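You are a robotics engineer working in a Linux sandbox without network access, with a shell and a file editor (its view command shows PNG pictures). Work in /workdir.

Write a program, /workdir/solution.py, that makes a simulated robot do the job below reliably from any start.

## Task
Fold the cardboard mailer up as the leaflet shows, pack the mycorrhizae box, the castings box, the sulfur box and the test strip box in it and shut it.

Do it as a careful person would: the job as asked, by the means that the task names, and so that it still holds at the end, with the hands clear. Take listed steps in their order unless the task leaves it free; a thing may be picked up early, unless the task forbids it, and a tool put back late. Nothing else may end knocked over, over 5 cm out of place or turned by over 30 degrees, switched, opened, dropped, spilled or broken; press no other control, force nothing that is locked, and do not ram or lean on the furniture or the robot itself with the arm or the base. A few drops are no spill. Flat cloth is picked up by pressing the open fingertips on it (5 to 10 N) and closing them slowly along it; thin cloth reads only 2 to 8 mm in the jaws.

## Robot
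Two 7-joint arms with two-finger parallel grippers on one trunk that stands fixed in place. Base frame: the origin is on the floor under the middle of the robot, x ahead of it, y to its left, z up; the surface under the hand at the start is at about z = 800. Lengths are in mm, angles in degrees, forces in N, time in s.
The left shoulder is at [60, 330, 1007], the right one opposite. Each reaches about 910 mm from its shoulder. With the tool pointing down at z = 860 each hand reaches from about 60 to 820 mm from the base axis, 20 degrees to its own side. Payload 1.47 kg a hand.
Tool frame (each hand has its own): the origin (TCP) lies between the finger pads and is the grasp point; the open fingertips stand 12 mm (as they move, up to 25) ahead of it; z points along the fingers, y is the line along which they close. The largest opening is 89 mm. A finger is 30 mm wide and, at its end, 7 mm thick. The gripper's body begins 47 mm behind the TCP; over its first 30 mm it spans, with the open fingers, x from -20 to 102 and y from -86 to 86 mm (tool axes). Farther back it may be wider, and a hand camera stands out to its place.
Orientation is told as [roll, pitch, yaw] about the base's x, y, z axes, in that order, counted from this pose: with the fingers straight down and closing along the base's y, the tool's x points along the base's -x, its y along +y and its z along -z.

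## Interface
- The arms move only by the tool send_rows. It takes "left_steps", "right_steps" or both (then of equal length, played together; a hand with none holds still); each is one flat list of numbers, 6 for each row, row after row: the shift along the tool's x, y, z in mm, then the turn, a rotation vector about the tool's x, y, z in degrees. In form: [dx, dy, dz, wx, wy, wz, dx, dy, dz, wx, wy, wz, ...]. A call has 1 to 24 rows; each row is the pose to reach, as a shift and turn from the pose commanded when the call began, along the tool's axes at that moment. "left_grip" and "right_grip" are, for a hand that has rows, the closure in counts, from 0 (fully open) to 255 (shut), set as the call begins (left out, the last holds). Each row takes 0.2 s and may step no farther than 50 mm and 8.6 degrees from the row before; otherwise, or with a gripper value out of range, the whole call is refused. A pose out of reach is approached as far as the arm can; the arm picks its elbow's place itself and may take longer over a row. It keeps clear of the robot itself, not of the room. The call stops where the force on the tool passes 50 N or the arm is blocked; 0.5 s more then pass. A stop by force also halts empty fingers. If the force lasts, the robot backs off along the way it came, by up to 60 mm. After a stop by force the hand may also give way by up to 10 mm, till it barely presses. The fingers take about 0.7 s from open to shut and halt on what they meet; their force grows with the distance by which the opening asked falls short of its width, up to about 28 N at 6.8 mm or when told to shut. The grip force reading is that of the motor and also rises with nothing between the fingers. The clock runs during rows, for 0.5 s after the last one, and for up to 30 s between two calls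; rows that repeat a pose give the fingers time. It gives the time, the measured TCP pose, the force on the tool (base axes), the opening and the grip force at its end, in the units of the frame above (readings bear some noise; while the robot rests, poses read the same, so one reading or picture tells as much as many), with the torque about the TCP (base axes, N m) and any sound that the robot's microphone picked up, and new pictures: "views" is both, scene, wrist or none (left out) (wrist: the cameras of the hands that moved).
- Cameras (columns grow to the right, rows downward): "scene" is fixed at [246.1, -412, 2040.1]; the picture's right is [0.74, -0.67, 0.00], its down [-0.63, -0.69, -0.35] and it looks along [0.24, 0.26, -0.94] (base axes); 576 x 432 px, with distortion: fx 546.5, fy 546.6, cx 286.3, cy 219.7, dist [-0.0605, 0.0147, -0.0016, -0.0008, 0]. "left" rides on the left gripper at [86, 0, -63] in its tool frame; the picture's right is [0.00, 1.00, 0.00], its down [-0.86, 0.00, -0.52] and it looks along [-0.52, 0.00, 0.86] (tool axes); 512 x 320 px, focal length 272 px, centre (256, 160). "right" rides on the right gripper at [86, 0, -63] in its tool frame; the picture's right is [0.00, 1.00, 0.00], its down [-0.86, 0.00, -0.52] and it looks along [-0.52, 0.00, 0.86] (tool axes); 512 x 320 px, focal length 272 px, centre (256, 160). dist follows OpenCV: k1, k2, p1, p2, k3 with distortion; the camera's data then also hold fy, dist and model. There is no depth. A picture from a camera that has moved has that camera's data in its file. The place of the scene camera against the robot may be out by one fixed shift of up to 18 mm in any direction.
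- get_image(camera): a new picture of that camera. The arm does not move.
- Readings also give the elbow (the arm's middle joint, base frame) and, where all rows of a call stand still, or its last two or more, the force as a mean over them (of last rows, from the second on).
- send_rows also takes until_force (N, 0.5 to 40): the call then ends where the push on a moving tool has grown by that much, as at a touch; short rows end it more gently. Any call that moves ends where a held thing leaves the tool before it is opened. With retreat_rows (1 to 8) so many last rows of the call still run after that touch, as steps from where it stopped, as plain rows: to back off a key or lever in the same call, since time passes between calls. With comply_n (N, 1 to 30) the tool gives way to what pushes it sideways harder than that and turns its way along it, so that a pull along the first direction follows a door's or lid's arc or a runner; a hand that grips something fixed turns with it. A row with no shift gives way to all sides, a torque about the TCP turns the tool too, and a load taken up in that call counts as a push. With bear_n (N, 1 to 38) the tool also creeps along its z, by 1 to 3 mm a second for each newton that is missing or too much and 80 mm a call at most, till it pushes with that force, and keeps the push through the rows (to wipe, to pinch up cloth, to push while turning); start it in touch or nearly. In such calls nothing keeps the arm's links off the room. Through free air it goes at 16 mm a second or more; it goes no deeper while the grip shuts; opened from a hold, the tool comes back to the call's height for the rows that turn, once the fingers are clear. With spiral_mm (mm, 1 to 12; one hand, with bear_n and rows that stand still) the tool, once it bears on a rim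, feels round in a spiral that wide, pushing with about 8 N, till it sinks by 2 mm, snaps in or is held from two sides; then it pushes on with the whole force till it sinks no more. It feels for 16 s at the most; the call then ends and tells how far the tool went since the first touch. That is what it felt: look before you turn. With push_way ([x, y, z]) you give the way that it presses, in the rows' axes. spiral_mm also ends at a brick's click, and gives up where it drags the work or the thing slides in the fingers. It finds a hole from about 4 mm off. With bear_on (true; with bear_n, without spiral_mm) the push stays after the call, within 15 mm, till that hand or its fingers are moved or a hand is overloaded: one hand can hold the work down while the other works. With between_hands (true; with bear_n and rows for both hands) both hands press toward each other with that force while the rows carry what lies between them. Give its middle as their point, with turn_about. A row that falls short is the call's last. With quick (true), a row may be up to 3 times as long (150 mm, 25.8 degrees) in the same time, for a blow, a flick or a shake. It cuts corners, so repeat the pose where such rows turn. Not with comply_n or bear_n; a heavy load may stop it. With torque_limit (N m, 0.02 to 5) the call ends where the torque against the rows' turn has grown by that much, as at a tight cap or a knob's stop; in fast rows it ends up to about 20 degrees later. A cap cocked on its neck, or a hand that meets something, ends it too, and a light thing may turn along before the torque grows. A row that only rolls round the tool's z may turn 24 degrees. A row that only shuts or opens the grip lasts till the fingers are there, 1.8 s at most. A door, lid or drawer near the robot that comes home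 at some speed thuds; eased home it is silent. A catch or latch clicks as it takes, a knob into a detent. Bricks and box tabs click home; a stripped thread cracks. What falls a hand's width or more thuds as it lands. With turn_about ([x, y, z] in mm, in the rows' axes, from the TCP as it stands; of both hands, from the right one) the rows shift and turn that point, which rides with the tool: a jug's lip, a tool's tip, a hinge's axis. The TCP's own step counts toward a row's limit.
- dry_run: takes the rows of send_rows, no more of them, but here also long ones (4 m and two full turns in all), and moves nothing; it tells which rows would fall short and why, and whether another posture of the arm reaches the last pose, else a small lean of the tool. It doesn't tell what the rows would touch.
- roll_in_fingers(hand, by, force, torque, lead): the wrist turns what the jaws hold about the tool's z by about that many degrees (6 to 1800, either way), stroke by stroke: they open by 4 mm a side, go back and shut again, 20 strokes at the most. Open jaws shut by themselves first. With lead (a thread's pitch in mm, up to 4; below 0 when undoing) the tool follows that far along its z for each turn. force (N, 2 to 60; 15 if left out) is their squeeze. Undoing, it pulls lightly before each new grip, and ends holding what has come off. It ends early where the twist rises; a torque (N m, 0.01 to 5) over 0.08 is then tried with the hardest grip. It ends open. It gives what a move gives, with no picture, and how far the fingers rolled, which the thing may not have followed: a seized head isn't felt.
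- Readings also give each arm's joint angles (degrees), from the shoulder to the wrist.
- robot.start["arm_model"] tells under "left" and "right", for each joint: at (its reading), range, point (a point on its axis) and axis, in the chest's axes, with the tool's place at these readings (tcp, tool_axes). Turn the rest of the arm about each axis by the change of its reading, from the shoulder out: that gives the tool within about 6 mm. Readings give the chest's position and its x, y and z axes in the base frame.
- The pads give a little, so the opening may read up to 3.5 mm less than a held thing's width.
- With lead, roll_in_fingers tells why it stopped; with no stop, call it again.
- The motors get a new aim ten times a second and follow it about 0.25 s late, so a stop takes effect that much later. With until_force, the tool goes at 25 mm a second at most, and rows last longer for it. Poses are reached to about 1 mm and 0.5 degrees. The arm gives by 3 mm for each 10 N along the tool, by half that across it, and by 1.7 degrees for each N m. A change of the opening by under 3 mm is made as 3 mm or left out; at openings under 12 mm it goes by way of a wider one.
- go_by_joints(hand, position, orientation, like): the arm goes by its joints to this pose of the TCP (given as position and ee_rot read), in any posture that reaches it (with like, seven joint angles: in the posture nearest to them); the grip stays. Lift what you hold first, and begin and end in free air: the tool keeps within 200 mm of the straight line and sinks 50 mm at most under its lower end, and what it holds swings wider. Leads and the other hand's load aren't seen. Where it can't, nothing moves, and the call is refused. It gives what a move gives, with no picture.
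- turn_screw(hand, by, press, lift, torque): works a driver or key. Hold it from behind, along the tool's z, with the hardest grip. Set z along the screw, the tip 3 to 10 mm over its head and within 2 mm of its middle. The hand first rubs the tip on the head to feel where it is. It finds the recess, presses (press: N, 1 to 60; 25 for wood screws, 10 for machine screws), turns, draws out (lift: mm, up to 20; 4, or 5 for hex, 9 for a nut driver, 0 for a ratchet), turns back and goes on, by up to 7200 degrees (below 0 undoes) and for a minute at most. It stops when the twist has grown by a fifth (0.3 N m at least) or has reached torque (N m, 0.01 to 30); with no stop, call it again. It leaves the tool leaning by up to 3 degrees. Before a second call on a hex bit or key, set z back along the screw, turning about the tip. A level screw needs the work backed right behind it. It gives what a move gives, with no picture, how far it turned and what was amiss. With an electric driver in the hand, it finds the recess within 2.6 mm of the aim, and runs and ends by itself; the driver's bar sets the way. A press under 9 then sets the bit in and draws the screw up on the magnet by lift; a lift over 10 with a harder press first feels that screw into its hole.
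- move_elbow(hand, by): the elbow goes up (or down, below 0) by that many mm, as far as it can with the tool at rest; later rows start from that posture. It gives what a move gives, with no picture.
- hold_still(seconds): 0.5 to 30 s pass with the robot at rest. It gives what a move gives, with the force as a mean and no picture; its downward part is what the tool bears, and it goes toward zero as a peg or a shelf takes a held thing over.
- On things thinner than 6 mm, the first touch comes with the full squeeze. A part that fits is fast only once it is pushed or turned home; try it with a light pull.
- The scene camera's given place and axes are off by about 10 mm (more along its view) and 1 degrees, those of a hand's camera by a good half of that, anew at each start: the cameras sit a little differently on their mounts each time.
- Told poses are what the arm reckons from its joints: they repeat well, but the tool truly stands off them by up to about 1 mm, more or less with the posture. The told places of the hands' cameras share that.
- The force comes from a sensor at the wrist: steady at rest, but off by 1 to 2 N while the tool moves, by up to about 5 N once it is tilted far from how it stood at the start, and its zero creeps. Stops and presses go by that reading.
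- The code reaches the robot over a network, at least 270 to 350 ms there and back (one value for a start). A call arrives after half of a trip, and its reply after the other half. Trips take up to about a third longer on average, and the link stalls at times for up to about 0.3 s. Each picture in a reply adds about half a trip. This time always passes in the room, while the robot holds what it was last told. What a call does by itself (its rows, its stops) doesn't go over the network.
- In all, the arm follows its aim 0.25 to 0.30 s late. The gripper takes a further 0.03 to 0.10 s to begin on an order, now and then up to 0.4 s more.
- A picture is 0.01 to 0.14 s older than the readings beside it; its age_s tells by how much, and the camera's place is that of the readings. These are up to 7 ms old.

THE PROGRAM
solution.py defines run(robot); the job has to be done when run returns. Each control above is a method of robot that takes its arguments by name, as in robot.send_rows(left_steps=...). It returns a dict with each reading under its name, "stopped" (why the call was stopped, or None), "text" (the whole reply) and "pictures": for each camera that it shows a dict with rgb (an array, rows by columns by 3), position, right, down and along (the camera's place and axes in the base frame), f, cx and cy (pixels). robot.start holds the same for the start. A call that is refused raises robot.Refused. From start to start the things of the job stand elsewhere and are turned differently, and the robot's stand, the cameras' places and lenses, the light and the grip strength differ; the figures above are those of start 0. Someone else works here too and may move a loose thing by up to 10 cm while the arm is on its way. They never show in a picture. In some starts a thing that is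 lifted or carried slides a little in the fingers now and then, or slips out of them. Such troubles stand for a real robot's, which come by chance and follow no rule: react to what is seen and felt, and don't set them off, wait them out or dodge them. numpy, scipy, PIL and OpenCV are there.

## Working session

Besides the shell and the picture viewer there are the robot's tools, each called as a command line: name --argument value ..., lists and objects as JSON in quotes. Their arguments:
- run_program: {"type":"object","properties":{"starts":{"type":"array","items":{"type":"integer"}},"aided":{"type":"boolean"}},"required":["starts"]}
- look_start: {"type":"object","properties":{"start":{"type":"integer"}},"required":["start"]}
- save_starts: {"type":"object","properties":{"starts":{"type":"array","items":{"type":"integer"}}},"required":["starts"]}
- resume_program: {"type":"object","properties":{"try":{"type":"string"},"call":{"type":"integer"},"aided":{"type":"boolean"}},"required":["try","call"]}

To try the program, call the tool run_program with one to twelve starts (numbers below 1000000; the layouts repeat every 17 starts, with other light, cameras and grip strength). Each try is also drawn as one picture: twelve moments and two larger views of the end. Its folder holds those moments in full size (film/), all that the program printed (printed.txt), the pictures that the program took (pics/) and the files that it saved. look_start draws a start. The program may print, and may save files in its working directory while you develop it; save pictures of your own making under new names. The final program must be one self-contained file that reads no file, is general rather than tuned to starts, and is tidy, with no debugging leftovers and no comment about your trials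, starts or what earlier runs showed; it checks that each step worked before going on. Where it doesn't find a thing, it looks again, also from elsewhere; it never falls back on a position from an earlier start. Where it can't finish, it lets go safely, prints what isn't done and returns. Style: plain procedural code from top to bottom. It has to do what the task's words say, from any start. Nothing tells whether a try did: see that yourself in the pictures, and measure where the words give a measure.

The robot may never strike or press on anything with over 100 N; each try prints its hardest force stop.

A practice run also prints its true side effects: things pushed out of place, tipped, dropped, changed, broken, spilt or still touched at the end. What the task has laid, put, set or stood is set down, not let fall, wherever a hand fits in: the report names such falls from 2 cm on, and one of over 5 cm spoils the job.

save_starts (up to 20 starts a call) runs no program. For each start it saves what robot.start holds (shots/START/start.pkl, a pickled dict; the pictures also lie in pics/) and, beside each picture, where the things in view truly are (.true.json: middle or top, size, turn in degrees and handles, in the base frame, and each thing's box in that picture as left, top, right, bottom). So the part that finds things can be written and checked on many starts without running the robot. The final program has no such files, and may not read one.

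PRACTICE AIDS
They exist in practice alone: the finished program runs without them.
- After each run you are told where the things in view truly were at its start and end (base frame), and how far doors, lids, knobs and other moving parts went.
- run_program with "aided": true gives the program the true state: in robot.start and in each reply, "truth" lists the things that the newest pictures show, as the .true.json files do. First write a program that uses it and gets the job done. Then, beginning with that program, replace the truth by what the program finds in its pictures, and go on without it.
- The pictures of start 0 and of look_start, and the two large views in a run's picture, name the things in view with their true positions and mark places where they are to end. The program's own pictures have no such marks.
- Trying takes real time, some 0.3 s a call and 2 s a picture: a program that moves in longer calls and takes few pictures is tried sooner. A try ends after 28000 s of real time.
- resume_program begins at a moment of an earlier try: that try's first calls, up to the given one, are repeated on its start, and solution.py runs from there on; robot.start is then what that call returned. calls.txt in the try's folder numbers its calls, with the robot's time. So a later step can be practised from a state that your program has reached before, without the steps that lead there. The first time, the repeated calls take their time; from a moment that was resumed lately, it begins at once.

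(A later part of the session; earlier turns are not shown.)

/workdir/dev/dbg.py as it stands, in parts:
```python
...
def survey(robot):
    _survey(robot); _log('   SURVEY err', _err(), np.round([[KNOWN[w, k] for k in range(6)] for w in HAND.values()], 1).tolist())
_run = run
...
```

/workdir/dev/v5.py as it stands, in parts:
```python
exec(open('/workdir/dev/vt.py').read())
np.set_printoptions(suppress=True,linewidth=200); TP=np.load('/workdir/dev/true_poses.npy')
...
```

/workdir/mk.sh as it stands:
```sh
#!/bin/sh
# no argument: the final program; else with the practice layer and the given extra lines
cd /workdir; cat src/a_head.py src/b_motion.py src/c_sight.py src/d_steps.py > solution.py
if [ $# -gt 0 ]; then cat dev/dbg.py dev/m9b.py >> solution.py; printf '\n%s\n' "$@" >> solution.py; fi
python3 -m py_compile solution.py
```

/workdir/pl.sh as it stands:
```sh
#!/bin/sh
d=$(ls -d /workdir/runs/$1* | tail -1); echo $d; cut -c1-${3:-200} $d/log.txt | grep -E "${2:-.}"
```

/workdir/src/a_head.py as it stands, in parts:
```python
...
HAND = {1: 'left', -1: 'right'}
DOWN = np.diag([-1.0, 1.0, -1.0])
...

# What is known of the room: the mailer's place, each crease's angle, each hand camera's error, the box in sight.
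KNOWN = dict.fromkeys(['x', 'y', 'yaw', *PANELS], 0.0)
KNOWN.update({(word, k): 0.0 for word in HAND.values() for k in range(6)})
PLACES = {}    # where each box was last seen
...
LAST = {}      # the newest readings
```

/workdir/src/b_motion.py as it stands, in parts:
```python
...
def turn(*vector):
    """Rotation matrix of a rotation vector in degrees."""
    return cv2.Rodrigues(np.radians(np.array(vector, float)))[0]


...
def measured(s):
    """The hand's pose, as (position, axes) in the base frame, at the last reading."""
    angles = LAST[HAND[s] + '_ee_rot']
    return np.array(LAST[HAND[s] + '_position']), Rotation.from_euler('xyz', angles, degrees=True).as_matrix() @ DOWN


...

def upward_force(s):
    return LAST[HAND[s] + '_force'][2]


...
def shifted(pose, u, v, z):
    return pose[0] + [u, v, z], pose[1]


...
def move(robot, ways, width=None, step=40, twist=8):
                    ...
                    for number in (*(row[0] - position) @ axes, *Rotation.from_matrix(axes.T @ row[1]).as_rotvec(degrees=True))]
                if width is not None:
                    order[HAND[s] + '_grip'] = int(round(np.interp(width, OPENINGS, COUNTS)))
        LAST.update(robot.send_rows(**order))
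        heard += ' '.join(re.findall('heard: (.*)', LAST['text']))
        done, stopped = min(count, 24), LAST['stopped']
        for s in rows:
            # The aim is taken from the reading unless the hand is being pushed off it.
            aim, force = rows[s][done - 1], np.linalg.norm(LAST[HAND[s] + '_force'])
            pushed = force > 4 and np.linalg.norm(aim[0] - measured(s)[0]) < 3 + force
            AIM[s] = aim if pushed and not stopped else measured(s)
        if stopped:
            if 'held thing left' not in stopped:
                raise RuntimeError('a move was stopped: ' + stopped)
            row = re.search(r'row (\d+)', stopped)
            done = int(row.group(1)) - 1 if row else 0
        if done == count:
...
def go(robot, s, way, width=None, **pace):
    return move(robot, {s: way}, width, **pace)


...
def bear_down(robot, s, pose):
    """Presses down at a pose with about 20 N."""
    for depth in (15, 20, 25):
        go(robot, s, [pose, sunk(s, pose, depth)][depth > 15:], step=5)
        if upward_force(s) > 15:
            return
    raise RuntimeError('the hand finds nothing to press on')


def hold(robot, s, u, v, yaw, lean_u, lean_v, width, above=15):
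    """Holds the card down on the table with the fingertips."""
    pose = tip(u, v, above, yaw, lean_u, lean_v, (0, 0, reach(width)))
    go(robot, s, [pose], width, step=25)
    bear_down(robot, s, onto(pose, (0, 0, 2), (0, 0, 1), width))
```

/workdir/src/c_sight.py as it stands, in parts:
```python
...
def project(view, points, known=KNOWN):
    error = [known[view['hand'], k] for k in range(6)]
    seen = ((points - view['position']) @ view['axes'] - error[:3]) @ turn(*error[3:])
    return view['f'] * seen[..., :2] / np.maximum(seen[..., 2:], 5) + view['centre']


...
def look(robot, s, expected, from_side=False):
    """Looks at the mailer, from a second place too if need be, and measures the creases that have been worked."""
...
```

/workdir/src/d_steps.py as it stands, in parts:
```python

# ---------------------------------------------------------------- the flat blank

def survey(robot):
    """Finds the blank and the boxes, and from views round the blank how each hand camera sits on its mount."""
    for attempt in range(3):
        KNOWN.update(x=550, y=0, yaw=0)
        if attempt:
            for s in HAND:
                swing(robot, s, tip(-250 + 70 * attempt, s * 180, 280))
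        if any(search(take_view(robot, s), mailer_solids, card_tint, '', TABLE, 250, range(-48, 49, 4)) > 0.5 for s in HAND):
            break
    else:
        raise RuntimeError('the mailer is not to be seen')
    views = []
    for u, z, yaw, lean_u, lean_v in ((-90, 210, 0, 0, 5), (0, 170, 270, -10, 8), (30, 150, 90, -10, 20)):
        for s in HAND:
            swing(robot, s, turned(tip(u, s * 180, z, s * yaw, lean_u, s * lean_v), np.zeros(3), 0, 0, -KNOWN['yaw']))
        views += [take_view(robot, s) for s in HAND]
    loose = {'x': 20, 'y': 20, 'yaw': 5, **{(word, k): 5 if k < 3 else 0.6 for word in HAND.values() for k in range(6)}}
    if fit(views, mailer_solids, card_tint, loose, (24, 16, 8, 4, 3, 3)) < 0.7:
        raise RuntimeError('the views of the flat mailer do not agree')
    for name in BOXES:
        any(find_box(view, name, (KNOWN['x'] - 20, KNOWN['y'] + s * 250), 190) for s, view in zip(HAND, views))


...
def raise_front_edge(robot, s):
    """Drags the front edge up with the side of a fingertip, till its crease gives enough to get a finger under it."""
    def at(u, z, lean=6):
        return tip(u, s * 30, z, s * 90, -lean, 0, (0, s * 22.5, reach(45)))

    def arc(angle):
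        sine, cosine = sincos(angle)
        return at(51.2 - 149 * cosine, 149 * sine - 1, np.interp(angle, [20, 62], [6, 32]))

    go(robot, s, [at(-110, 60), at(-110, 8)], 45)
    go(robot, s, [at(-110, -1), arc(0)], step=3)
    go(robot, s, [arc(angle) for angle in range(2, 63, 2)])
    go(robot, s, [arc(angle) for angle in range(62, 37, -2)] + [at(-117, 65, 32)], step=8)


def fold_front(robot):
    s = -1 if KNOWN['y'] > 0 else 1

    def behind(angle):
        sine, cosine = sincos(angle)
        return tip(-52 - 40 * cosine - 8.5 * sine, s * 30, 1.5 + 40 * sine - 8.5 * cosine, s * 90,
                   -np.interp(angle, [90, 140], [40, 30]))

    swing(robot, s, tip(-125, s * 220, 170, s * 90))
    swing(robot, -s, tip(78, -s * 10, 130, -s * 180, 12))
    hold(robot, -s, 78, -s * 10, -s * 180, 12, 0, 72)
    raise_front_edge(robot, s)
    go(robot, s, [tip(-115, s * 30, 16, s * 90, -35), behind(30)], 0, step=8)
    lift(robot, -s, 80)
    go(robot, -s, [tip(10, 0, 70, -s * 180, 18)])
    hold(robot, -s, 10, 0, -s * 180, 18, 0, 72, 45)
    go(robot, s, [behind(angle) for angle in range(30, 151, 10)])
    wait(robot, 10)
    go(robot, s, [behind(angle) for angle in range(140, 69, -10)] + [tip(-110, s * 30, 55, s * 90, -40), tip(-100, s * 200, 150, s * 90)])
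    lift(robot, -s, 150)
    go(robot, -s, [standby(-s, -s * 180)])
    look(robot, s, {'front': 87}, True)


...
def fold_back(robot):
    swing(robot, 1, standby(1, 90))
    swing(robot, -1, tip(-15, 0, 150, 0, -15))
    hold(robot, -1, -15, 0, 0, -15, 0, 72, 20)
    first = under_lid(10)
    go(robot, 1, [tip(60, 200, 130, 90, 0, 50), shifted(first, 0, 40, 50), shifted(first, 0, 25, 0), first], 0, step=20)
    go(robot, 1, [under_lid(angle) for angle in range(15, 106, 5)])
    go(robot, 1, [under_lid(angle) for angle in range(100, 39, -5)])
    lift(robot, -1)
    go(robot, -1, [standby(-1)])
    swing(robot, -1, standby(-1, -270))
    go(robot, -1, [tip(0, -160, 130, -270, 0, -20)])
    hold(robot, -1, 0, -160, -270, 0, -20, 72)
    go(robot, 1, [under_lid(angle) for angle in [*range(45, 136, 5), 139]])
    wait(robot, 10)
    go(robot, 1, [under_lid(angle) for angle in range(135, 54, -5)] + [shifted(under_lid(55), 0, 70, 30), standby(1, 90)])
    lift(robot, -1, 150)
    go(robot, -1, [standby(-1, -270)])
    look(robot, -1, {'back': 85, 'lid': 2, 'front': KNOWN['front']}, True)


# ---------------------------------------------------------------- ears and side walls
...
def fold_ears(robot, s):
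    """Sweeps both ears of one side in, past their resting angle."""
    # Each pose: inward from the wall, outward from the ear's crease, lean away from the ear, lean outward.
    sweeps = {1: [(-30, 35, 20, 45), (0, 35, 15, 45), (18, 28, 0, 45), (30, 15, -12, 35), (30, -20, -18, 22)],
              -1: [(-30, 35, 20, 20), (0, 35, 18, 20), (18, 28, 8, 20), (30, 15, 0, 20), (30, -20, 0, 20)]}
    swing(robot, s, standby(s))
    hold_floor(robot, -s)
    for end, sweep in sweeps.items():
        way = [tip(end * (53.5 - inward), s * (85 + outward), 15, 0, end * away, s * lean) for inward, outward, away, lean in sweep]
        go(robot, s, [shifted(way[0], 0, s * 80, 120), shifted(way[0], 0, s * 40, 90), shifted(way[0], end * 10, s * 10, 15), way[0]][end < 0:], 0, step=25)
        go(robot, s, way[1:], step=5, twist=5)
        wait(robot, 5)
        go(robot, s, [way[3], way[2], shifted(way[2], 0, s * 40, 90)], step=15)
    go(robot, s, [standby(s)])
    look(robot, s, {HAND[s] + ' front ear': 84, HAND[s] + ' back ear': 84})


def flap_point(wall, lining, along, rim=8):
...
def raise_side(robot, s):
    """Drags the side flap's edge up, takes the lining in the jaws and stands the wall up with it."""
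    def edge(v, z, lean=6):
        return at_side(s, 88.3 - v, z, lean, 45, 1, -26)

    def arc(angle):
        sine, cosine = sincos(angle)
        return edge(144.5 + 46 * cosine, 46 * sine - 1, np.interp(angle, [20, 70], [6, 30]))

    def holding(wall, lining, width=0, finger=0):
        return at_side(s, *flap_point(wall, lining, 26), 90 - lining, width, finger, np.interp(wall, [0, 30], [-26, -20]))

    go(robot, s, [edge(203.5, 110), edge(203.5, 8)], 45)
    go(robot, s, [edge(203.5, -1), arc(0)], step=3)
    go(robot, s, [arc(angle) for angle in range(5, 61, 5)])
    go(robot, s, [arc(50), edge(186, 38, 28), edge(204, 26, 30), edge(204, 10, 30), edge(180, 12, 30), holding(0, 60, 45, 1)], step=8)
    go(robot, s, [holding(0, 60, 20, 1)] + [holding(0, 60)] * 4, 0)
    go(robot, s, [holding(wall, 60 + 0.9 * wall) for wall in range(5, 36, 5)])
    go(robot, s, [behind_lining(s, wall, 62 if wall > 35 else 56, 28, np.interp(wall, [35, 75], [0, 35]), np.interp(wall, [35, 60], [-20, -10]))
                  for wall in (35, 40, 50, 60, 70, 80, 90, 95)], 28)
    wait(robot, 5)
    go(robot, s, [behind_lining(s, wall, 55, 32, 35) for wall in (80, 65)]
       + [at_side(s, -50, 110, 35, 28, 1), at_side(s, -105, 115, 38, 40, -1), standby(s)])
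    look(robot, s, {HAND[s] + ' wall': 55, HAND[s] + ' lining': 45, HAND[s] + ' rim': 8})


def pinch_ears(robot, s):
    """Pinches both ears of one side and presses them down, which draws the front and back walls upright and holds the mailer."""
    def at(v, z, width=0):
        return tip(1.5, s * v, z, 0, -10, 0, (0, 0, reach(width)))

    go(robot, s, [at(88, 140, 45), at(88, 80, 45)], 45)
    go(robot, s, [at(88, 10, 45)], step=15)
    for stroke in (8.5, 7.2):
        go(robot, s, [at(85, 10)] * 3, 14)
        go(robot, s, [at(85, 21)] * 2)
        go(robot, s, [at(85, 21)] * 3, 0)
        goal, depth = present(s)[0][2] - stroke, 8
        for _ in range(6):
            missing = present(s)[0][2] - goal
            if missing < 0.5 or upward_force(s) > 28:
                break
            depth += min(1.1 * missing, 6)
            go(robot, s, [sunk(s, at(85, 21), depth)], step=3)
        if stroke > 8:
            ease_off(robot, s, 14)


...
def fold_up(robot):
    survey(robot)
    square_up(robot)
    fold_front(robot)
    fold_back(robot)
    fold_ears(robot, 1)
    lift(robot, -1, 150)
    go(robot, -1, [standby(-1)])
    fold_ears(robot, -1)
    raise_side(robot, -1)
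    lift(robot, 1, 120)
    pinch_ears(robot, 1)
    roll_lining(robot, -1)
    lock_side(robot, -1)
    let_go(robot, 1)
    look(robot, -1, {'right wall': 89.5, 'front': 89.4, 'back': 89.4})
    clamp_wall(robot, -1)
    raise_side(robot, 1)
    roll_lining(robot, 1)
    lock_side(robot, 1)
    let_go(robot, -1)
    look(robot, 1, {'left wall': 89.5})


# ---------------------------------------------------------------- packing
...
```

```bash
cd /workdir; ./pl.sh 063
```

```text
/workdir/runs/063_start1
1 survey:485 @[483, 23, -2, 0]
2 swing:222 L(-102,174,223) w89 J[61, -31, -35, 130, -14, 75, -147]
3 swing:222 R(-77,-187,223) w89 J[73, -29, -39, 127, -15, 74, -140]
4 survey:493
5 survey:493
6 swing:222 L(-15,181,183) w89 J[75, -27, -54, 130, -22, 55, 122]
7 swing:222 R(11,-181,183) w89 J[81, -22, -55, 128, -19, 54, 126]
8 survey:493
9 survey:493
10 swing:222 L(15,186,162) w89 J[80, -24, -67, 130, -6, 45, -74]
11 swing:222 R(40,-182,163) w89 J[88, -23, -70, 130, -8, 44, -68]
12 survey:493
13 survey:493
   BOX myco 0.51 at (-100,210) err (-2.0,0.5,3.1) z 810.0 tilt 0
   BOX cast 0.44 at (14,253) err (0,1.7,4.9) z 810.0 tilt 0
   BOX sulf not found
   BOX sulf 0.50 at (-46,-316) err (2.9,2.7,0.4) z 810.0 tilt 0
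   BOX test not found
   BOX test 1.00 at (73,-314) err (3.4,0.4,-1.0) z 810.0 tilt 0
   SURVEY err (-0.6,0.5,0.0) [[4.3, -3.3, 1.3, 0.1, 0.3, 0.1], [-2.4, -1.1, -1.8, 0.2, -0.3, 0.3]]
14 swing:222 L(70,175,183) w89 J[-52, 27, 80, 102, -28, 75, -57]
15 swing:222 R(70,-175,183) w89 J[-46, 27, 79, 101, -28, 75, -48]
16 square_up:508 L(68,159,10) w0 R(67,-161,10) w0
17 square_up:509 L(60,155,-1.3) w0 R(60,-154,-0.4) w0
18 square_up:516 L(41,106,-0.5) w0 R(52,-204,-0.8) F(1.8,-0.2,2.9) w0 @[470, -22, 1, 0]
19 square_up:518 L(-50,210,170) w0 R(-50,-210,170) w0
20 swing:222 L(-50,211,170) w0 J[73, -25, -44, 130, -18, 70, 128]
21 look:458 L(-0.8,178,198) w88
22 look:459
   SEEN True 0.97 err (-0.5,1.8,0.0) 
23 look:460 L(-49,209,182) w88
24 swing:222 L(-50,210,183) w88 J[76, -27, -47, 130, -20, 71, -139]
25 look:458 L(-50,164,183) w88
26 look:459
   SEEN True 0.96 err (-0.6,1.7,0.0) 
27 look:460 L(-50,211,184) w88
28 swing:222 L(-125,220,183) w88 J[57, -37, -26, 142, -16, 73, -48]
29 swing:222 R(79,-11,129) w0 J[-11, 50, 69, 73, -37, 93, 51]
30 hold:248 R(77,-8.8,15) w71
31 bear_down:239 R(78,-11,5.0) F(1.6,-0.7,21) w74
32 raise_front_edge:533 L(-88,30,10) w44
33 raise_front_edge:534 L(-76,29,4.6) F(-2.4,-0.2,3.2) w45
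34 raise_front_edge:535 L(-28,30,120) w44
35 raise_front_edge:535 L(0.4,30,143) w44
36 raise_front_edge:536 L(-98,29,77) w44
37 fold_front:551 L(-91,30,14) w0
38 lift:233 R(84,-10,42) w70 NOTE stopped in row 4 (right hand): the held thing left the tool; the commanded pose is now the measured one
39 lift:233 R(92,-11,82) w70
40 fold_front:553 R(12,-0.8,76) w70
41 hold:248 R(9.5,-0.3,44) w70
42 bear_down:239 R(10,0.4,6.5) F(1.2,-0.5,23) w74
43 fold_front:555 L(-21,30,29) w0
44 fold_front:556
45 fold_front:557 L(-99,199,150) w0
46 lift:233 R(21,0.2,47) w70 NOTE stopped in row 4 (right hand): the held thing left the tool; the commanded pose is now the measured one
47 lift:233 R(52,-0.7,149) w70
48 fold_front:559 R(-51,-210,175) w70
49 swing:222 L(-50,210,170) w0 J[75, -27, -46, 130, -20, 71, -140]
50 look:458 L(-50,165,184) w89
51 look:459
   SEEN True 0.95 err (-1.0,2.0,0.0) F=2/0
52 look:460 L(-50,210,183) F(-0.4,-1.0,-0.6) w89
53 swing:222 L(-50,210,183) w89 J[72, -26, -43, 130, -18, 70, 129]
54 look:458 L(0.2,178,199) w89
55 look:459
   SEEN True 0.96 err (-0.7,1.8,0.0) F=-0/0
56 look:460 L(-50,211,183) F(-0.2,-0.6,-0.8) w89
57 swing:222 L(-50,210,183) w89 J[74, -26, -45, 130, -19, 71, -50]
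58 swing:222 R(-17,-0.3,156) w70 J[130, -22, -80, 120, -39, 59, -113]
59 hold:248 R(-14,0.5,19) w70
60 bear_down:239 R(-15,-0.5,5.6) F(3.2,-2.2,24) w74
61 fold_back:578 L(171,117,16) w0
62 fold_back:579 L(37,66,97) w0
63 fold_back:580 L(151,94,47) F(-1.2,0.2,0.2) w0
64 lift:233 R(-26,-0.4,49) w71 NOTE stopped in row 4 (right hand): the held thing left the tool; the commanded pose is now the measured one
65 lift:233 R(-50,-1.3,131) w71
66 fold_back:582 R(-50,-209,177) w71
67 swing:222 R(-50,-210,176) w71 J[63, -26, -41, 131, -18, 70, 120]
68 fold_back:584 R(-0.6,-163,136) w71
69 hold:248 R(1.0,-160,14) w71
70 bear_down:239 R(-0.8,-159,6.7) F(-3.5,3.7,32) w75
71 fold_back:586 L(-23,61,66) F(-1.2,-0.5,-0.2) w0
72 fold_back:587
73 fold_back:588 L(30,188,135) F(-1.0,-0.2,-0.4) w0
74 fold_back:588 L(-49,210,170) w0
75 lift:233 R(-1.1,-168,31) w69 NOTE stopped in row 3 (right hand): the held thing left the tool; the commanded pose is now the measured one
76 lift:233 R(-2.8,-209,146) w69
77 fold_back:590 R(-49,-210,176) w69
78 swing:222 R(-50,-211,176) w69 J[68, -28, -45, 131, -21, 71, -147]
79 look:458 R(-50,-165,182) w88
80 look:459
   SEEN True 0.94 err (0,-0.3,0) F=1/0 B=1/-0 LID=-1/0
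81 look:460 R(-50,-210,184) w88
82 swing:222 R(-50,-210,183) w88 J[63, -26, -41, 131, -18, 70, 120]
83 look:458 R(0.3,-179,197) w88
84 look:459
   SEEN True 0.96 err (-0.1,-0.4,0.1) F=-1/0 B=1/-0 LID=-1/0
85 look:460 R(-50,-210,184) w88
86 swing:222 L(-50,210,170) F(-0.6,-0.1,-0.9) w0 J[77, -27, -47, 129, -21, 71, -139]
87 swing:222 R(-50,-210,183) w88 J[67, -28, -45, 131, -20, 71, -148]
88 hold_floor:598 R(-13,-115,182) w88
89 hold:248 R(-12,-44,20) w0
90 bear_down:239 R(-13,-46,2.3) F(-1.6,0.4,26) w0
91 fold_ears:611 L(83,120,15) F(-1.0,-0.2,0.0) w0
92 fold_ears:612 L(24,72,14) w0
93 fold_ears:612 L(23,66,15) F(-1.0,0.5,-0.5) w0
94 fold_ears:613
95 fold_ears:614 L(35,154,105) F(-1.0,0.3,-0.3) w0
96 fold_ears:611 L(-84,119,15) w0
97 fold_ears:612 L(-23,65,15) w0
98 fold_ears:613
99 fold_ears:614 L(-36,153,105) F(-1.0,-0.1,-0.5) w0
100 fold_ears:615 L(-49,209,170) w0
101 swing:222 L(-51,210,171) w0 J[72, -25, -43, 130, -18, 70, 129]
102 look:458 L(-0.1,179,198) w88
103 look:459
   SEEN True 0.96 err (-0.5,2.0,0.1) lfe=0/0 lbe=-1/0
104 look:460 L(-49,210,183) w88
105 swing:222 L(-50,210,184) F(-0.7,-0.1,-0.9) w88 J[76, -28, -46, 130, -21, 71, -139]
106 look:458 L(-50,165,182) F(-1.1,-0.1,-0.8) w88
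107 look:459
   SEEN True 0.95 err (-0.7,1.7,0.2) lfe=-2/0 lbe=-1/0
108 look:460 L(-49,211,184) w88
109 lift:233 R(-15,-100,143) w0
110 fold_up:752 R(-49,-210,171) w0
111 swing:222 R(-50,-210,170) w0 J[67, -28, -44, 131, -20, 71, -148]
112 swing:222 L(-50,210,184) w88 J[75, -27, -46, 130, -20, 71, -140]
113 hold_floor:598 L(-12,115,182) w88
114 hold:248 L(-13,43,20) F(-0.9,-0.3,-0.4) w0
115 bear_down:239 L(-11,46,2.2) F(-2.7,1.4,26) w0
116 fold_ears:611 R(84,-120,15) w0
117 fold_ears:612 R(24,-73,15) F(0.2,1.1,0.5) w0
118 fold_ears:612 R(23,-65,15) w0
119 fold_ears:613
120 fold_ears:614 R(35,-153,105) w0
121 fold_ears:611 R(-83,-120,15) w0
122 fold_ears:612 R(-23,-64,16) w0
123 fold_ears:613
124 fold_ears:614 R(-36,-153,104) w0
125 fold_ears:615 R(-49,-210,170) w0
126 swing:222 R(-50,-210,170) w0 J[63, -26, -41, 131, -18, 70, 120]
127 look:458 R(0.3,-179,197) w89
128 look:459
   SEEN True 0.95 err (-0.8,-0.4,0.1) rfe=-1/0 rbe=-1/0
129 look:460 R(-50,-211,184) w89
130 swing:222 R(-50,-210,184) w89 J[67, -28, -45, 131, -20, 71, -149]
131 look:458 R(-50,-165,182) w89
132 look:459
   SEEN True 0.96 err (-0.5,-0.3,-0.1) rfe=-3/0 rbe=-1/0
133 look:460 R(-50,-210,183) w89
134 raise_side:649 R(-26,-181,11) F(0.3,0.8,0.6) w45
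135 raise_side:650 R(-25,-175,2.5) F(-1.7,-14,6.6) w48
136 raise_side:651 R(-24,-150,52) F(-1.0,-5.8,8.2) w46 rrim=2 rlin=61
137 raise_side:652 R(-26,-141,36) w45 rw=7 rrim=6 rlin=42
138 raise_side:653 R(-26,-157,25) F(1.1,7.0,0.3) w3 rw=5 rlin=47
139 raise_side:654 R(-23,-135,60) F(-3.6,3.1,-3.2) w3 rw=38 rrim=8 rlin=44 @[472, -22, 2, 0]
140 raise_side:655 R(-9.4,-45,81) F(0.3,0.5,2.3) w28 rw=96 rrim=10 rlin=50
141 raise_side:657
142 raise_side:658 R(-50,-210,169) w28 rw=54 rlin=27
143 swing:222 R(-50,-210,169) w28 J[63, -26, -42, 131, -18, 70, 120]
144 look:458 R(0,-178,198) F(0.6,0.9,0.4) w88 rrim=1
145 look:459
   SEEN True 0.96 err (0.2,0.3,0.1) rw=50/54 rrim=2/1 rlin=43/27
146 look:460 R(-51,-209,182) w88
147 swing:222 R(-50,-209,182) w88 J[69, -27, -46, 130, -20, 71, -150]
148 look:458 R(-49,-165,182) w88
149 look:459
   SEEN True 0.97 err (0.5,0,0.1) rw=51/54 rrim=11/1 rlin=32/27
150 look:460 R(-50,-210,184) w88
151 lift:233 L(-14,90,114) F(-0.7,0.1,-0.9) w0
152 pinch_ears:668 L(2.7,89,80) w45
153 pinch_ears:669 L(0.7,88,9.4) F(-0.6,0.3,-0.8) w45
154 pinch_ears:671 L(2.0,84,10) F(-0.7,0.4,-0.7) w14
155 pinch_ears:672 L(1.2,86,20) F(-0.9,0.3,-0.6) w14
156 pinch_ears:673 L(1.6,85,21) w0
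157 pinch_ears:680 L(-3.6,88,7.4) w0
158 ease_off:688 L(-3.4,88,7.7) w0
159 ease_off:689 L(-3.3,88,7.0) w14
160 pinch_ears:671 L(1.7,85,8.9) F(-0.9,0.5,-0.6) w14
161 pinch_ears:672 L(1.7,86,20) F(-0.7,0.2,-0.9) w14
162 pinch_ears:673 L(1.5,84,21) F(-0.7,0.3,-1.1) w0
163 pinch_ears:680 L(-3.7,89,6.8) F(-0.6,0.4,-0.7) w0
164 roll_lining:710 R(-11,-95,58) w0 rw=62 @[473, 5, -2, 0]
165 roll_lining:711 R(-10,-84,46) F(-0.2,0.5,1.8) w0 rw=54 rrim=6 rlin=46 @[476, 30, -5, 0]
166 roll_lining:712
167 roll_lining:713 R(-10,-128,111) F(0.1,1.0,0.4) w0 rrim=1 rlin=27
168 roll_lining:714 R(-49,-211,169) w0
169 swing:222 R(-0.1,-145,163) w0 J[60, -36, -40, 155, -83, 25, 88]
170 lock_side:727 R(28,-132,51) w30
171 lock_side:728 R(27,-82,65) w30 rw=61 @[477, 41, -6, 0]
172 lock_side:730 R(26,-75,29) F(0.1,0.3,1.2) w30 rw=75 rrim=4 rlin=41 @[481, 60, -7, 0]
173 lock_side:731 R(27,-83,26) F(0.2,0.6,0.9) w13 rw=67 rrim=2 rlin=33
174 lock_side:733 R(27,-84,10) F(-0.7,0.4,0.8) w13 rlin=31 @[481, 62, -8, 0]
175 lock_side:734 R(27,-85,10) F(-0.4,0.5,1.3) w0 rw=58
176 lock_side:735 R(27,-85,10) F(0.6,-1.5,3.1) w15 rw=63 @[481, 65, -9, 0]
177 lock_side:733 R(27,-85,10) F(-0.3,-1.2,3.5) w15
178 lock_side:734 R(26,-83,10) F(-0.1,2.4,3.5) w0 rw=58
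179 lock_side:735 R(26,-83,10) F(-0.7,0.8,6.8) w15 rw=62 @[479, 67, -9, 0]
180 lock_side:733 R(26,-83,10) F(-0.8,0.9,6.9) w15
181 lock_side:734 R(26,-83,10) F(-1.4,0.3,5.7) w0 rw=56
182 lock_side:735 R(26,-83,10) F(-0.4,2.2,2.6) w15 rw=61 @[478, 69, -10, 0]
183 lock_side:738 R(27,-86,20) w24
184 lock_side:739 R(0.2,-146,163) F(-0.2,1.1,-0.1) w24 rw=54
185 swing:222 R(-50,-210,169) w24 J[69, -27, -46, 130, -20, 71, -150]
186 ease_off:688 L(-3.4,89,6.8) F(-0.9,0.3,-1.0) w0
187 ease_off:689 L(-3.2,89,6.1) F(-0.8,0.3,-1.0) w24
188 let_go:704 L(-50,210,169) F(-0.8,-0.3,-0.8) w24
189 swing:222 R(-50,-210,169) F(0,1.1,0.7) w24 J[64, -25, -43, 130, -18, 70, 118]
190 look:458 R(-0.3,-178,198) w89
191 look:459
   SEEN True 0.66 err (-2.5,-3.1,0.3) F=76/0 B=2/-0 rfe=89/0 rbe=89/0 rw=64/54 rrim=85/2 rlin=94/31
   HELPED
192 look:460 R(-50,-211,184) F(-0.2,1.2,0.2) w89
193 swing:222 R(-49,-211,183) F(0,1.1,0.4) w89 J[86, -26, -48, 129, -20, 70, -122]
194 look:458 R(-51,-164,182) F(0.4,1.2,0.3) w89
195 look:459
   SEEN True 0.91 err (-0.5,-0.3,-0.3) F=2/0 B=1/-0 rw=53/54
196 look:460 R(-49,-210,184) F(0.3,0.8,0.7) w89
197 clamp_wall:695 R(-12,-85,63) w28 rw=48 rrim=1
198 clamp_wall:696 R(-4.7,-86,24) F(-0.2,1.0,0.3) w28 rw=41 rlin=29
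199 clamp_wall:697 R(-5.5,-85,25) F(0.1,1.1,-0.1) w0
200 bear_down:239 R(-8.8,-89,10) F(0.4,0.9,1.0) w0
201 bear_down:239 R(-10,-91,7.0) F(1.6,1.0,4.3) w0 rw=23
202 bear_down:239 R(-10,-92,4.3) F(2.2,0.4,9.0) w0 rw=0
Traceback (most recent call last):
  File "solution.py", line 1004, in run
    try: _main(robot)
         ~~~~~^^^^^^^
  File "solution.py", line 914, in run
    fold_up(robot)
    ~~~~~~~^^^^^^^
  File "solution.py", line 761, in fold_up
    clamp_wall(robot, -1)
    ~~~~~~~~~~^^^^^^^^^^^
  File "solution.py", line 698, in clamp_wall
    bear_down(robot, s, pose)
    ~~~~~~~~~^^^^^^^^^^^^^^^^
  File "solution.py", line 242, in bear_down
    raise RuntimeError('the hand finds nothing to press on')
RuntimeError: the hand finds nothing to press on
END F=0 B=-0 LID=0 TUCK=-0 lfe=0 rfe=0 lbe=0 rbe=0 lwg=0 rwg=0 lw=-0 rw=0 lrim=0 rrim=0 llin=-0 rlin=29 {'myco': '(-114,149,10,0.0)', 'cast': '(-9.1,221,10,0.0)', 'sulf': '(11,-367,10,0.0)', 'test': '
```

```bash
cd /workdir; sed -E 's/ tilt0//; s/ +$//' runs/058_start9/log.txt | cut -c1-150 | grep -v jump | head -120
```

```text
up     (66.6,-174.8,119.8) F(0.0,0.2,-0.4) w0 [519, 29, 802] 1
hold   (78.5,10.6,4.7) F(5.2,-1.5,18.4) w73 [519, 29, 802] 1
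table  (-109.7,-29.4,0.1) F(0.3,0.6,1.8) w45 [519, 29, 802] 1
arc    (-19.9,-29.5,130.8) F(-2.5,-0.5,2.2) w45 [545, 29, 847] 1 tilt60 B=60.1 F=5.3
off    (-116.5,-29.2,66.0) F(-0.3,0.1,-0.1) w45 [524, 29, 824] 1 tilt26 B=25.2 F=1.3
under  (-91.3,-29.4,14.8) F(-0.2,0.0,-0.2) w0 [524, 29, 824] 1 tilt25 B=24.9 F=1.3
hold   (8.3,0.2,7.5) F(0.9,1.0,24.0) w73 [518, 29, 803] 1 tilt2 B=24.1 F=36.7
push   (-23.4,-28.6,31.3) F(-5.6,-0.8,2.6) w0 [518, 29, 801] 1 B=23.9 F=135.6
rel    (-99.9,-179.0,130.8) F(-0.3,0.2,-0.1) w0 [518, 29, 801] 1 B=23.9 F=80.7
hold   (-15.9,-0.1,5.5) F(3.9,0.0,20.5) w73 [521, 31, 801] 0 B=23.2 F=80.6
under  (171.0,118.3,15.4) F(0.0,0.2,0.3) w0 [521, 31, 801] 0 B=23.2 F=80.6
arc    (36.2,65.6,98.2) F(1.5,-0.1,-0.3) w0 [521, 31, 801] 0 B=101.8 F=80.6 LID=6.2 llw=1.4
rel    (150.0,93.9,49.0) F(-0.0,-0.3,0.1) w0 [521, 31, 801] 0 B=46.3 F=80.6 LID=1 llw=1.4
hold   (-1.7,-160.2,6.3) F(-1.6,1.0,24.9) w74 [521, 31, 802] 0 B=46.3 LID=1 llw=1.4
arc    (46.0,68.7,99.5) F(1.6,0.2,-0.2) w0 [521, 31, 809] 0 tilt4 LID=3.7 llw=1.6
arc    (-22.7,61.3,68.9) F(3.6,0.2,2.9) w0  B=138.7 LID=15.8 llw=1.5
rel    (128.0,164.0,99.3) F(-0.2,0.0,-0.1) w0 [521, 31, 802] 0 llw=1.5
hold   (-11.6,-45.3,2.6) F(1.5,0.3,23.0) w0 [521, 31, 801] 0 B=82.6 F=80.6 LID=3 llw=1.5
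ear    (22.4,66.1,15.8) F(-0.3,0.7,0.1) w0 [521, 31, 801] 0 B=75.8 F=80.5 lbe=143.4 lfe=-1.1 llw=1.4
rel    (34.7,154.1,106.1) F(0.0,0.4,0.0) w0 [521, 31, 801] 0 B=75.4 F=80.5 lbe=83.8 llw=1.4
ear    (-24.0,65.6,16.0) F(0.7,0.7,0.1) w0 [521, 31, 801] 0 B=75.4 F=76.9 lbe=83.8 lfe=147.2
rel    (-36.0,153.2,106.7) F(0.1,-0.2,-0.2) w0 [520, 31, 801] 0 B=75.4 F=75.2 lfe=86.2
hold   (-9.5,44.6,2.5) F(6.1,-1.0,21.8) w0 [519, 31, 801] 1 B=75.4 F=80.7 lbe=83.8 lfe=84.8 llw=1.4
ear    (24.1,-65.0,14.9) F(-0.7,-1.0,-0.2) w0 [519, 32, 801] 1 B=73.7 F=81.7 rbe=144 rfe=-1.1
rel    (35.7,-152.2,105.2) F(0.0,0.1,-0.3) w0 [519, 32, 801] 1 B=73.3 F=81.7 rbe=84.2
ear    (-22.1,-64.4,14.9) F(0.8,-0.3,0.0) w0 [519, 32, 801] 1 B=73.3 F=81.5 rbe=84.2 rfe=148.4
rel    (-35.3,-152.4,104.9) F(0.1,0.0,-0.4) w0 [519, 32, 801] 1 B=73.3 F=81.1 rfe=86.9
edge   (-25.3,-197.7,-0.1) F(-3.4,-13.0,6.7) w47 [519, 32, 801] 1 B=73.3 F=80.9 rfe=86.9
arc    (-25.7,-170.6,43.5) F(-3.0,-5.9,8.3) w46 [519, 32, 801] 1 B=73.3 F=80.9 rfe=86.9 riw=60.6 rwt=4.7
deep   (-25.2,-160.6,25.0) F(0.4,-0.6,-0.5) w44 [519, 32, 801] 1 B=73.3 F=80.9 rbe=84.2 rfe=86.9 riw=45.5 row=6.4 rwt=6.2
grip   (-25.7,-158.1,25.4) F(2.1,4.2,0.0) w3 [519, 32, 801] 1 B=73.3 F=80.9 rfe=86.9 riw=47.8 row=5.6 rwt=5.9
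lift   (-23.0,-134.9,60.1) F(-6.5,-0.1,-1.3) w3 [520, 31, 801] 2 B=73.3 F=80.9 rbe=84.2 rfe=86.9 riw=45.9 row=38.7 rwt=6.8
sweep  (-9.4,-103.8,79.3) F(-0.5,-1.2,1.4) w28 [520, 31, 801] 2 B=73.3 F=80.9 rfe=86.9 riw=53.6 row=58.4 rwt=9.3
sweep  (-9.6,-57.2,73.1) F(0.2,-1.6,1.2) w28 [520, 31, 801] 2 B=73.3 F=80.8 rbe=92.4 rfe=94.6 riw=58.8 row=91.1 rwt=12.2
rel    (-10.2,-219.1,93.4) F(0.2,0.0,-0.1) w28 [520, 31, 801] 2 B=73.3 F=80.8 LID=2.7 riw=29.6
over   (1.7,86.2,10.1) F(0.1,-0.0,0.1) w45 [520, 31, 801] 2 B=73.3 F=80.8 lbe=83.8 lfe=81
shut   (1.8,84.1,21.0) F(0.0,0.0,-0.1) w3 [519, 29, 802] 2 B=73.3 F=80 lbe=89 lfe=88.8
down   (1.7,83.8,20.9) F(0.3,-0.2,9.0) w3 [519, 29, 802] 2 B=73.3 F=80 lbe=89.3 lfe=89
down   (1.6,83.0,20.8) F(0.8,-0.0,16.3) w3 [519, 29, 802] 2 B=73.4 F=80.4 lbe=90.2 lfe=90
down   (1.4,83.7,16.2) F(2.6,-0.5,17.3) w3 [519, 29, 802] 2 B=78.1 F=85.4 lbe=89.4 lfe=89.3
back   (1.2,84.1,19.3) F(0.2,-0.1,-0.1) w3 [518, 29, 804] 2 tilt1 B=78.2 F=85.4 lbe=89.2 lfe=89.2
open   (1.4,84.1,19.4) F(0.1,0.2,0.2) w14 [519, 30, 801] 2 B=77.9 F=81 lbe=83.9 lfe=86.3
over   (1.8,83.5,8.9) F(0.2,0.1,-0.3) w14 [519, 30, 801] 2 B=77.9 F=81 lbe=83.9 lfe=86.3
shut   (1.2,84.0,20.8) F(0.1,-0.1,-0.4) w3 [519, 29, 802] 2 B=77.9 F=80.7 lbe=89.2 lfe=89.1
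down   (1.3,83.9,20.7) F(0.1,-0.3,8.4) w3 [519, 29, 802] 2 B=77.9 F=80.8 lbe=89.5 lfe=89.4
down   (1.6,83.2,20.7) F(-1.3,0.3,17.0) w3 [519, 29, 802] 2 B=78 F=81.2 lbe=90.2 lfe=90.1
down   (1.4,83.7,17.6) F(1.9,0.0,19.0) w3 [519, 29, 802] 2 B=81.3 F=84.7 lbe=89.3 lfe=89.3
sweep2 (-9.4,-94.2,59.5) F(0.3,-1.0,-0.4) w0 [519, 29, 802] 2 rbe=89.4 rfe=89.4 riw=29.5 row=89.5 rwt=1.3
press  (-8.5,-86.3,57.5) F(-3.9,-13.5,7.3) w0 [519, 30, 801] 2 rbe=126.8 rfe=148.8 riw=29.5 row=93.8 rwt=18.6
press  (-7.5,-82.2,56.9) F(-5.7,-16.4,13.6) w0 [519, 31, 801] 2 rbe=135.7 rfe=162.2 riw=29.5 row=94.4 rwt=46.4
press  (-7.2,-81.8,55.6) F(-2.9,-9.9,15.7) w0 [519, 31, 801] 2 rbe=132.1 rfe=154.4 riw=29.5 row=94 rwt=66.6
press  (-7.3,-82.2,55.5) F(-3.3,-3.7,18.9) w0 [519, 31, 801] 2 rbe=127.4 rfe=144.4 riw=19.8 row=93.5 rwt=76.4
up     (-50.0,-179.7,160.0) F(0.1,-0.0,-0.3) w0 [519, 31, 802] 2 B=83.6 F=85.8 riw=24.6
near   (17.0,-142.1,35.5) F(-1.5,-1.8,3.2) w30 [519, 31, 801] 2 rbe=84.2 rfe=92.4 riw=35.5 row=51.8 rwt=66.9
sweep  (16.2,-90.7,48.8) F(0.9,-0.6,-0.1) w30 [519, 31, 802] 2 rbe=89.2 rfe=92.4 riw=31.6 row=88.6 rwt=48.2
roll   (16.1,-90.4,18.4) F(-0.3,0.1,1.3) w30 [519, 31, 801] 2 rbe=89.4 rfe=92.4 riw=55.9 row=89.7 rwt=93.2
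narrow (16.6,-82.8,18.0) F(1.2,1.0,3.3) w16 [519, 31, 801] 2 rbe=89.3 rfe=90.4 riw=94.1 row=89.2 rwt=76.1
palm   (18.7,-83.2,8.9) F(-2.8,-0.5,18.8) w15 [519, 31, 801] 2 rbe=89.3 rfe=89.4 riw=99.4 row=89.2 rwt=73.3
shut   (18.6,-85.6,8.6) F(-2.6,-2.1,18.7) w10 [519, 31, 801] 2 rbe=89.5 rfe=89.5 riw=108.7 row=89.9 rwt=71.4
relax  (19.1,-85.4,8.7) F(0.2,-0.0,-0.4) w16 [518, 31, 802] 2 rbe=89.4 rfe=89.4 riw=103.5 row=89.6 rwt=75.4
palm   (19.1,-85.4,8.7) F(0.1,-0.0,-0.4) w16 [518, 31, 802] 2 rbe=89.4 rfe=89.4 riw=103.4 row=89.6 rwt=75.5
shut   (18.6,-85.8,8.8) F(-0.2,-0.8,0.0) w10 [518, 31, 802] 2 rbe=89.5 rfe=89.5 riw=104.2 row=90 rwt=76.2
relax  (19.5,-85.1,8.3) F(-0.1,1.0,0.8) w15 [518, 31, 801] 2 rbe=89.4 rfe=89.4 riw=101.3 row=89.5 rwt=77.7
palm   (19.2,-85.5,8.5) F(0.2,0.2,-0.2) w15 [518, 31, 802] 2 rbe=89.4 rfe=89.4 riw=101.3 row=89.6 rwt=77.7
shut   (18.9,-86.1,8.8) F(0.6,-0.5,0.0) w10 [518, 31, 802] 2 rbe=89.5 rfe=89.5 riw=102.2 row=90 rwt=78.2
relax  (18.7,-86.1,8.9) F(0.3,0.3,-0.4) w15 [518, 31, 802] 2 rbe=89.4 rfe=89.4 riw=100.9 row=89.6 rwt=78.1
up     (1.1,-146.1,163.6) F(0.4,-0.0,-0.3) w23 [518, 31, 802] 2 B=85.6 F=87.8
free   (-49.9,178.9,160.6) F(-0.4,-0.8,-0.3) w25 [517, 30, 801] 1 rbe=89.4 riw=100.9 row=89.6 rwt=78.1
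over   (-5.9,-85.4,25.1) F(0.1,-0.3,0.0) w29 [517, 30, 801] 1 B=85.9 F=88 rbe=89.4 riw=100.9 row=89.6 rwt=78.1
shut   (-5.0,-85.2,25.5) F(0.1,-0.3,0.0) w10 [518, 30, 802] 1 B=85.9 F=88 rbe=89.4 riw=101.5 row=89.7 rwt=78.9
bear   (-5.1,-85.2,25.3) F(2.0,-1.8,25.2) w10 [518, 30, 802] 1 B=85.9 F=88 rbe=89.4 riw=101.2 row=89.7 rwt=79.2
   NOTE heard: click
edge   (-25.4,198.0,-0.6) F(-3.3,12.0,3.4) w47 [518, 30, 802] 1 F=88 lfe=86.3 low=0.6
arc    (-24.4,169.1,43.4) F(-1.3,3.2,5.5) w46 [518, 30, 802] 1 F=88 lfe=86.2 liw=65.3 lwt=5.3
deep   (-25.4,160.6,26.1) F(-0.6,0.8,-0.1) w45 [518, 30, 802] 1 lbe=83.8 lfe=86.2 liw=45.7 low=6.3 lwt=6.1
grip   (-25.4,158.4,26.2) F(0.5,-3.0,0.2) w3 [518, 30, 802] 1 F=88.2 lfe=86.2 liw=46.9 low=5.5 lwt=6.9
lift   (-21.5,136.4,62.9) F(-3.8,1.9,0.0) w3 [519, 31, 804] 0 tilt1 lfe=86.2 liw=46.5 llw=1.4 low=35.7 lwt=8.1
sweep  (-9.8,103.1,79.7) F(-0.4,0.9,0.9) w28 [519, 30, 802] 0 lfe=86.3 liw=49 llw=1.4 low=61.8 lwt=7.9
sweep  (-9.9,56.2,73.6) F(-0.2,1.8,1.9) w28 [518, 30, 802] 1 lfe=90 liw=58.6 llw=1.4 low=90.5 lwt=12.6
rel    (-8.2,218.1,94.0) F(-0.0,-0.3,0.0) w28 [518, 30, 802] 1 B=88.3 F=88.3 LID=1.4 liw=30.3 lwt=1.4
sweep2 (-10.1,93.4,59.7) F(-0.7,0.6,0.2) w0 [517, 30, 802] 1 lbe=89.3 lfe=89.3 liw=30.3 llw=1.4 low=88.6 lwt=1.4
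press  (-8.0,86.2,58.3) F(-3.4,12.8,7.0) w0 [518, 29, 801] 0 lbe=100.7 lfe=100.4 liw=30.3 llw=1.4 low=90.9 lwt=29.3
press  (-7.3,82.7,57.3) F(-5.3,17.7,13.6) w0 [518, 28, 801] 0 lbe=111.5 lfe=111.2 liw=30.3 llw=1.4 low=91.3 lwt=51.1
press  (-7.1,82.0,56.1) F(-3.9,10.9,15.8) w0 [518, 28, 801] 0 lbe=110.8 lfe=110.6 liw=30.3 llw=1.4 low=91.2 lwt=69.8
press  (-7.1,82.2,54.3) F(-1.5,3.5,16.3) w0 [518, 28, 801] 0 lbe=98.5 lfe=98.6 liw=29.9 llw=1.4 low=90.8 lwt=90.8
up     (-49.0,179.4,161.1) F(-0.2,-0.1,-0.5) w0 [517, 28, 802] 1 B=88.6 F=88.5 liw=29.9 llw=1.4
near   (16.2,141.1,35.2) F(-0.4,1.3,2.2) w30 [516, 28, 801] 1 lbe=85 lfe=86.2 liw=31.6 llw=1.4 low=50.1 lwt=70.2
sweep  (16.4,90.1,48.9) F(0.4,0.7,-0.1) w30 [516, 27, 802] 1 lbe=89 lfe=89 liw=30.1 llw=1.4 low=85.8 lwt=53.3
roll   (16.6,89.9,18.3) F(-0.0,-1.2,1.0) w30 [515, 27, 801] 1 lbe=89.3 lfe=89.3 liw=53.6 llw=1.4 low=88.6 lwt=98.1
narrow (16.6,80.4,18.7) F(2.1,-5.5,3.7) w16 [515, 28, 801] 1 lbe=89.4 lfe=89.4 liw=93.8 llw=1.4 low=89 lwt=76.5
palm   (18.0,80.0,10.3) F(-1.7,-2.8,20.3) w16 [515, 28, 801] 1 lbe=89.5 lfe=89.5 liw=98.5 llw=1.4 low=89.7 lwt=73.3
shut   (18.3,83.2,9.3) F(-2.2,2.1,21.7) w9 [515, 28, 801] 1 lbe=89.5 lfe=89.5 liw=109.1 llw=1.4 low=90 lwt=71
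relax  (18.9,82.9,9.3) F(0.3,-0.0,-0.5) w15 [514, 28, 802] 1 lbe=89.4 lfe=89.4 liw=102.1 llw=1.4 low=89.6 lwt=76.9
palm   (18.9,82.9,9.3) F(0.3,-0.0,-0.3) w15 [514, 28, 802] 1 lbe=89.4 lfe=89.4 liw=101.7 llw=1.4 low=89.6 lwt=77.4
shut   (18.8,83.5,9.4) F(-0.9,2.7,0.0) w10 [513, 28, 802] 1 lbe=89.5 lfe=89.5 liw=101.5 llw=1.3 low=90 lwt=79
relax  (18.4,82.9,9.3) F(0.3,-0.0,-0.1) w15 [513, 28, 802] 1 lbe=89.4 lfe=89.4 liw=99.8 llw=1.3 low=89.5 lwt=79.3
palm   (18.5,82.9,9.3) F(0.2,-0.0,-0.1) w15 [512, 29, 802] 1 lbe=89.4 lfe=89.4 liw=99.7 llw=1.3 low=89.5 lwt=79.4
   NOTE heard: click
shut   (18.3,84.0,9.2) F(-0.4,2.8,0.0) w10 [512, 28, 802] 1 lbe=89.6 lfe=89.6 liw=100.2 llw=1.3 low=90.1 lwt=80.3
relax  (18.4,83.0,9.3) F(0.2,-0.0,-0.3) w15 [512, 29, 802] 1 lbe=89.4 lfe=89.4 liw=98.8 llw=1.3 low=89.5 lwt=80.3
up     (-0.2,145.7,163.8) F(0.1,-0.1,-0.2) w23 [512, 29, 802] 1 B=89.1 F=89.1 llw=1.3
free   (-50.1,-180.8,160.5) F(-0.2,-0.1,-0.5) w24 [511, 28, 801] 1 liw=98.8 llw=1.3 low=89.5 lwt=80.3
```

```bash
cd /workdir; cat > dev/ed.py <<'EOF'
def edit(f, *pairs):
    p='/workdir/'+f; s=open(p).read()
    for a,b in zip(pairs[::2],pairs[1::2]):
        assert s.count(a)==1,(s.count(a),a)
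        s=s.replace(a,b)
    open(p,'w').write(s)
EOF
python3 - <<'EOF'
import sys; sys.path.insert(0,'/workdir/dev')
from ed import edit
edit('src/a_head.py',
"# What is known of the room: the mailer's place, each crease's angle, each hand camera's error, the box in sight.",
"# What is known of the room: the mailer's place, each crease's angle and the box in sight; and of each hand, how its\n# camera is shifted (0 to 2) and turned (3 to 5) on its mount and how it stands off its readings (6 and 7).",
"for k in range(6)})","for k in range(8)})")
edit('src/b_motion.py',
"""    angles = LAST[HAND[s] + '_ee_rot']
    return np.array(LAST[HAND[s] + '_position']), Rotation.from_euler('xyz', angles, degrees=True).as_matrix() @ DOWN
""","""    position = np.array(LAST[HAND[s] + '_position']) + [KNOWN[HAND[s], 6], KNOWN[HAND[s], 7], 0]
    return position, Rotation.from_euler('xyz', LAST[HAND[s] + '_ee_rot'], degrees=True).as_matrix() @ DOWN
""",
"""def upward_force(s):
    return LAST[HAND[s] + '_force'][2]
""","""def force_on(s):
    return np.array(LAST[HAND[s] + '_force'])
""",
"np.linalg.norm(LAST[HAND[s] + '_force'])","np.linalg.norm(force_on(s))",
"upward_force(s) > 15","force_on(s)[2] > 15",
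"""def hold(robot""","""def catch_edge(robot, s, beside, against):
    \"\"\"Sets a fingertip on the table beside an edge of the card and pushes it hard against that edge.\"\"\"
    for _ in range(3):
        go(robot, s, [shifted(beside, 0, 0, 8)])
        free = force_on(s)
        for depth in (0.5, 1.5, 2.5, 3.5, 5):
            go(robot, s, [shifted(beside, 0, 0, -depth)], step=3)
            if force_on(s)[2] - free[2] > 1.5:
                break
        go(robot, s, [shifted(against, 0, 0, 0.5 - depth)], step=3)
        if np.linalg.norm((force_on(s) - free)[:2]) > 5:
            return
        go(robot, s, [shifted(against, 0, 0, 8)])
    raise RuntimeError("the fingertip gets no hold on the card's edge")


def hold(robot""")
edit('src/c_sight.py',
"""    error = [known[view['hand'], k] for k in range(6)]
    seen = ((points - view['position']) @ view['axes'] - error[:3]) @ turn(*error[3:])""",
"""    error = [known[view['hand'], k] for k in range(8)]
    seen = ((points - view['position'] - [*error[6:], 0]) @ view['axes'] - error[:3]) @ turn(*error[3:6])""")
edit('src/d_steps.py',
"""    loose = {'x': 20, 'y': 20, 'yaw': 5, **{(word, k): 5 if k < 3 else 0.6 for word in HAND.values() for k in range(6)}}
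""","""    loose = {(word, k): spread for word in HAND.values() for k, spread in enumerate([5, 5, 5, 0.6, 0.6, 0.6, 0.7, 0.7])}
    loose.update(x=20, y=20, yaw=5)
""",
"""    go(robot, s, [at(-110, 60), at(-110, 8)], 45)
    go(robot, s, [at(-110, -1), arc(0)], step=3)
""","""    go(robot, s, [at(-110, 60), at(-110, 20)], 45)
    catch_edge(robot, s, at(-110, 0), arc(0))
""",
"""    go(robot, s, [edge(203.5, 110), edge(203.5, 8)], 45)
    go(robot, s, [edge(203.5, -1), arc(0)], step=3)
""","""    go(robot, s, [edge(203.5, 110), edge(203.5, 20)], 45)
    catch_edge(robot, s, edge(203.5, 0), arc(0))
""",
"upward_force(s) > 28","force_on(s)[2] > 28",
"""    look(robot, s, {'front': 87}, True)
""","""    look(robot, s, {'front': 82, 'back': 24}, True)
    require(KNOWN['front'] > 70, 'the front wall does not stand')
""",
"""'front': KNOWN['front']}, True)
""","""'front': KNOWN['front']}, True)
    require(KNOWN['back'] > 70, 'the back wall does not stand')
""",
"""HAND[s] + ' back ear': 84})
""","""HAND[s] + ' back ear': 84})
    require(min(KNOWN[HAND[s] + ' front ear'], KNOWN[HAND[s] + ' back ear']) > 65, 'an ear does not stay in')
""",
"""HAND[s] + ' lining': 45, HAND[s] + ' rim': 8})
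""","""HAND[s] + ' lining': 29, HAND[s] + ' rim': 1})
    require(KNOWN[HAND[s] + ' wall'] > 40, 'a side wall does not rise')
""",
"""'back': 89.4})
""","""'back': 89.4})
    require(KNOWN['right wall'] > 80, 'the right wall is not locked')
""",
"""    look(robot, 1, {'left wall': 89.5})
""","""    look(robot, 1, {'left wall': 89.5})
    require(KNOWN['left wall'] > 80, 'the left wall is not locked')
""",
"""# ---------------------------------------------------------------- the flat blank
""","""# ---------------------------------------------------------------- the flat blank

def require(condition, otherwise):
    if not condition:
        raise RuntimeError(otherwise)

""")
edit('dev/dbg.py',"for k in range(6)] for w","for k in range(8)] for w")
EOF
./mk.sh '_HELP = True; _BOTH = True'
```

```text
(no output)
```

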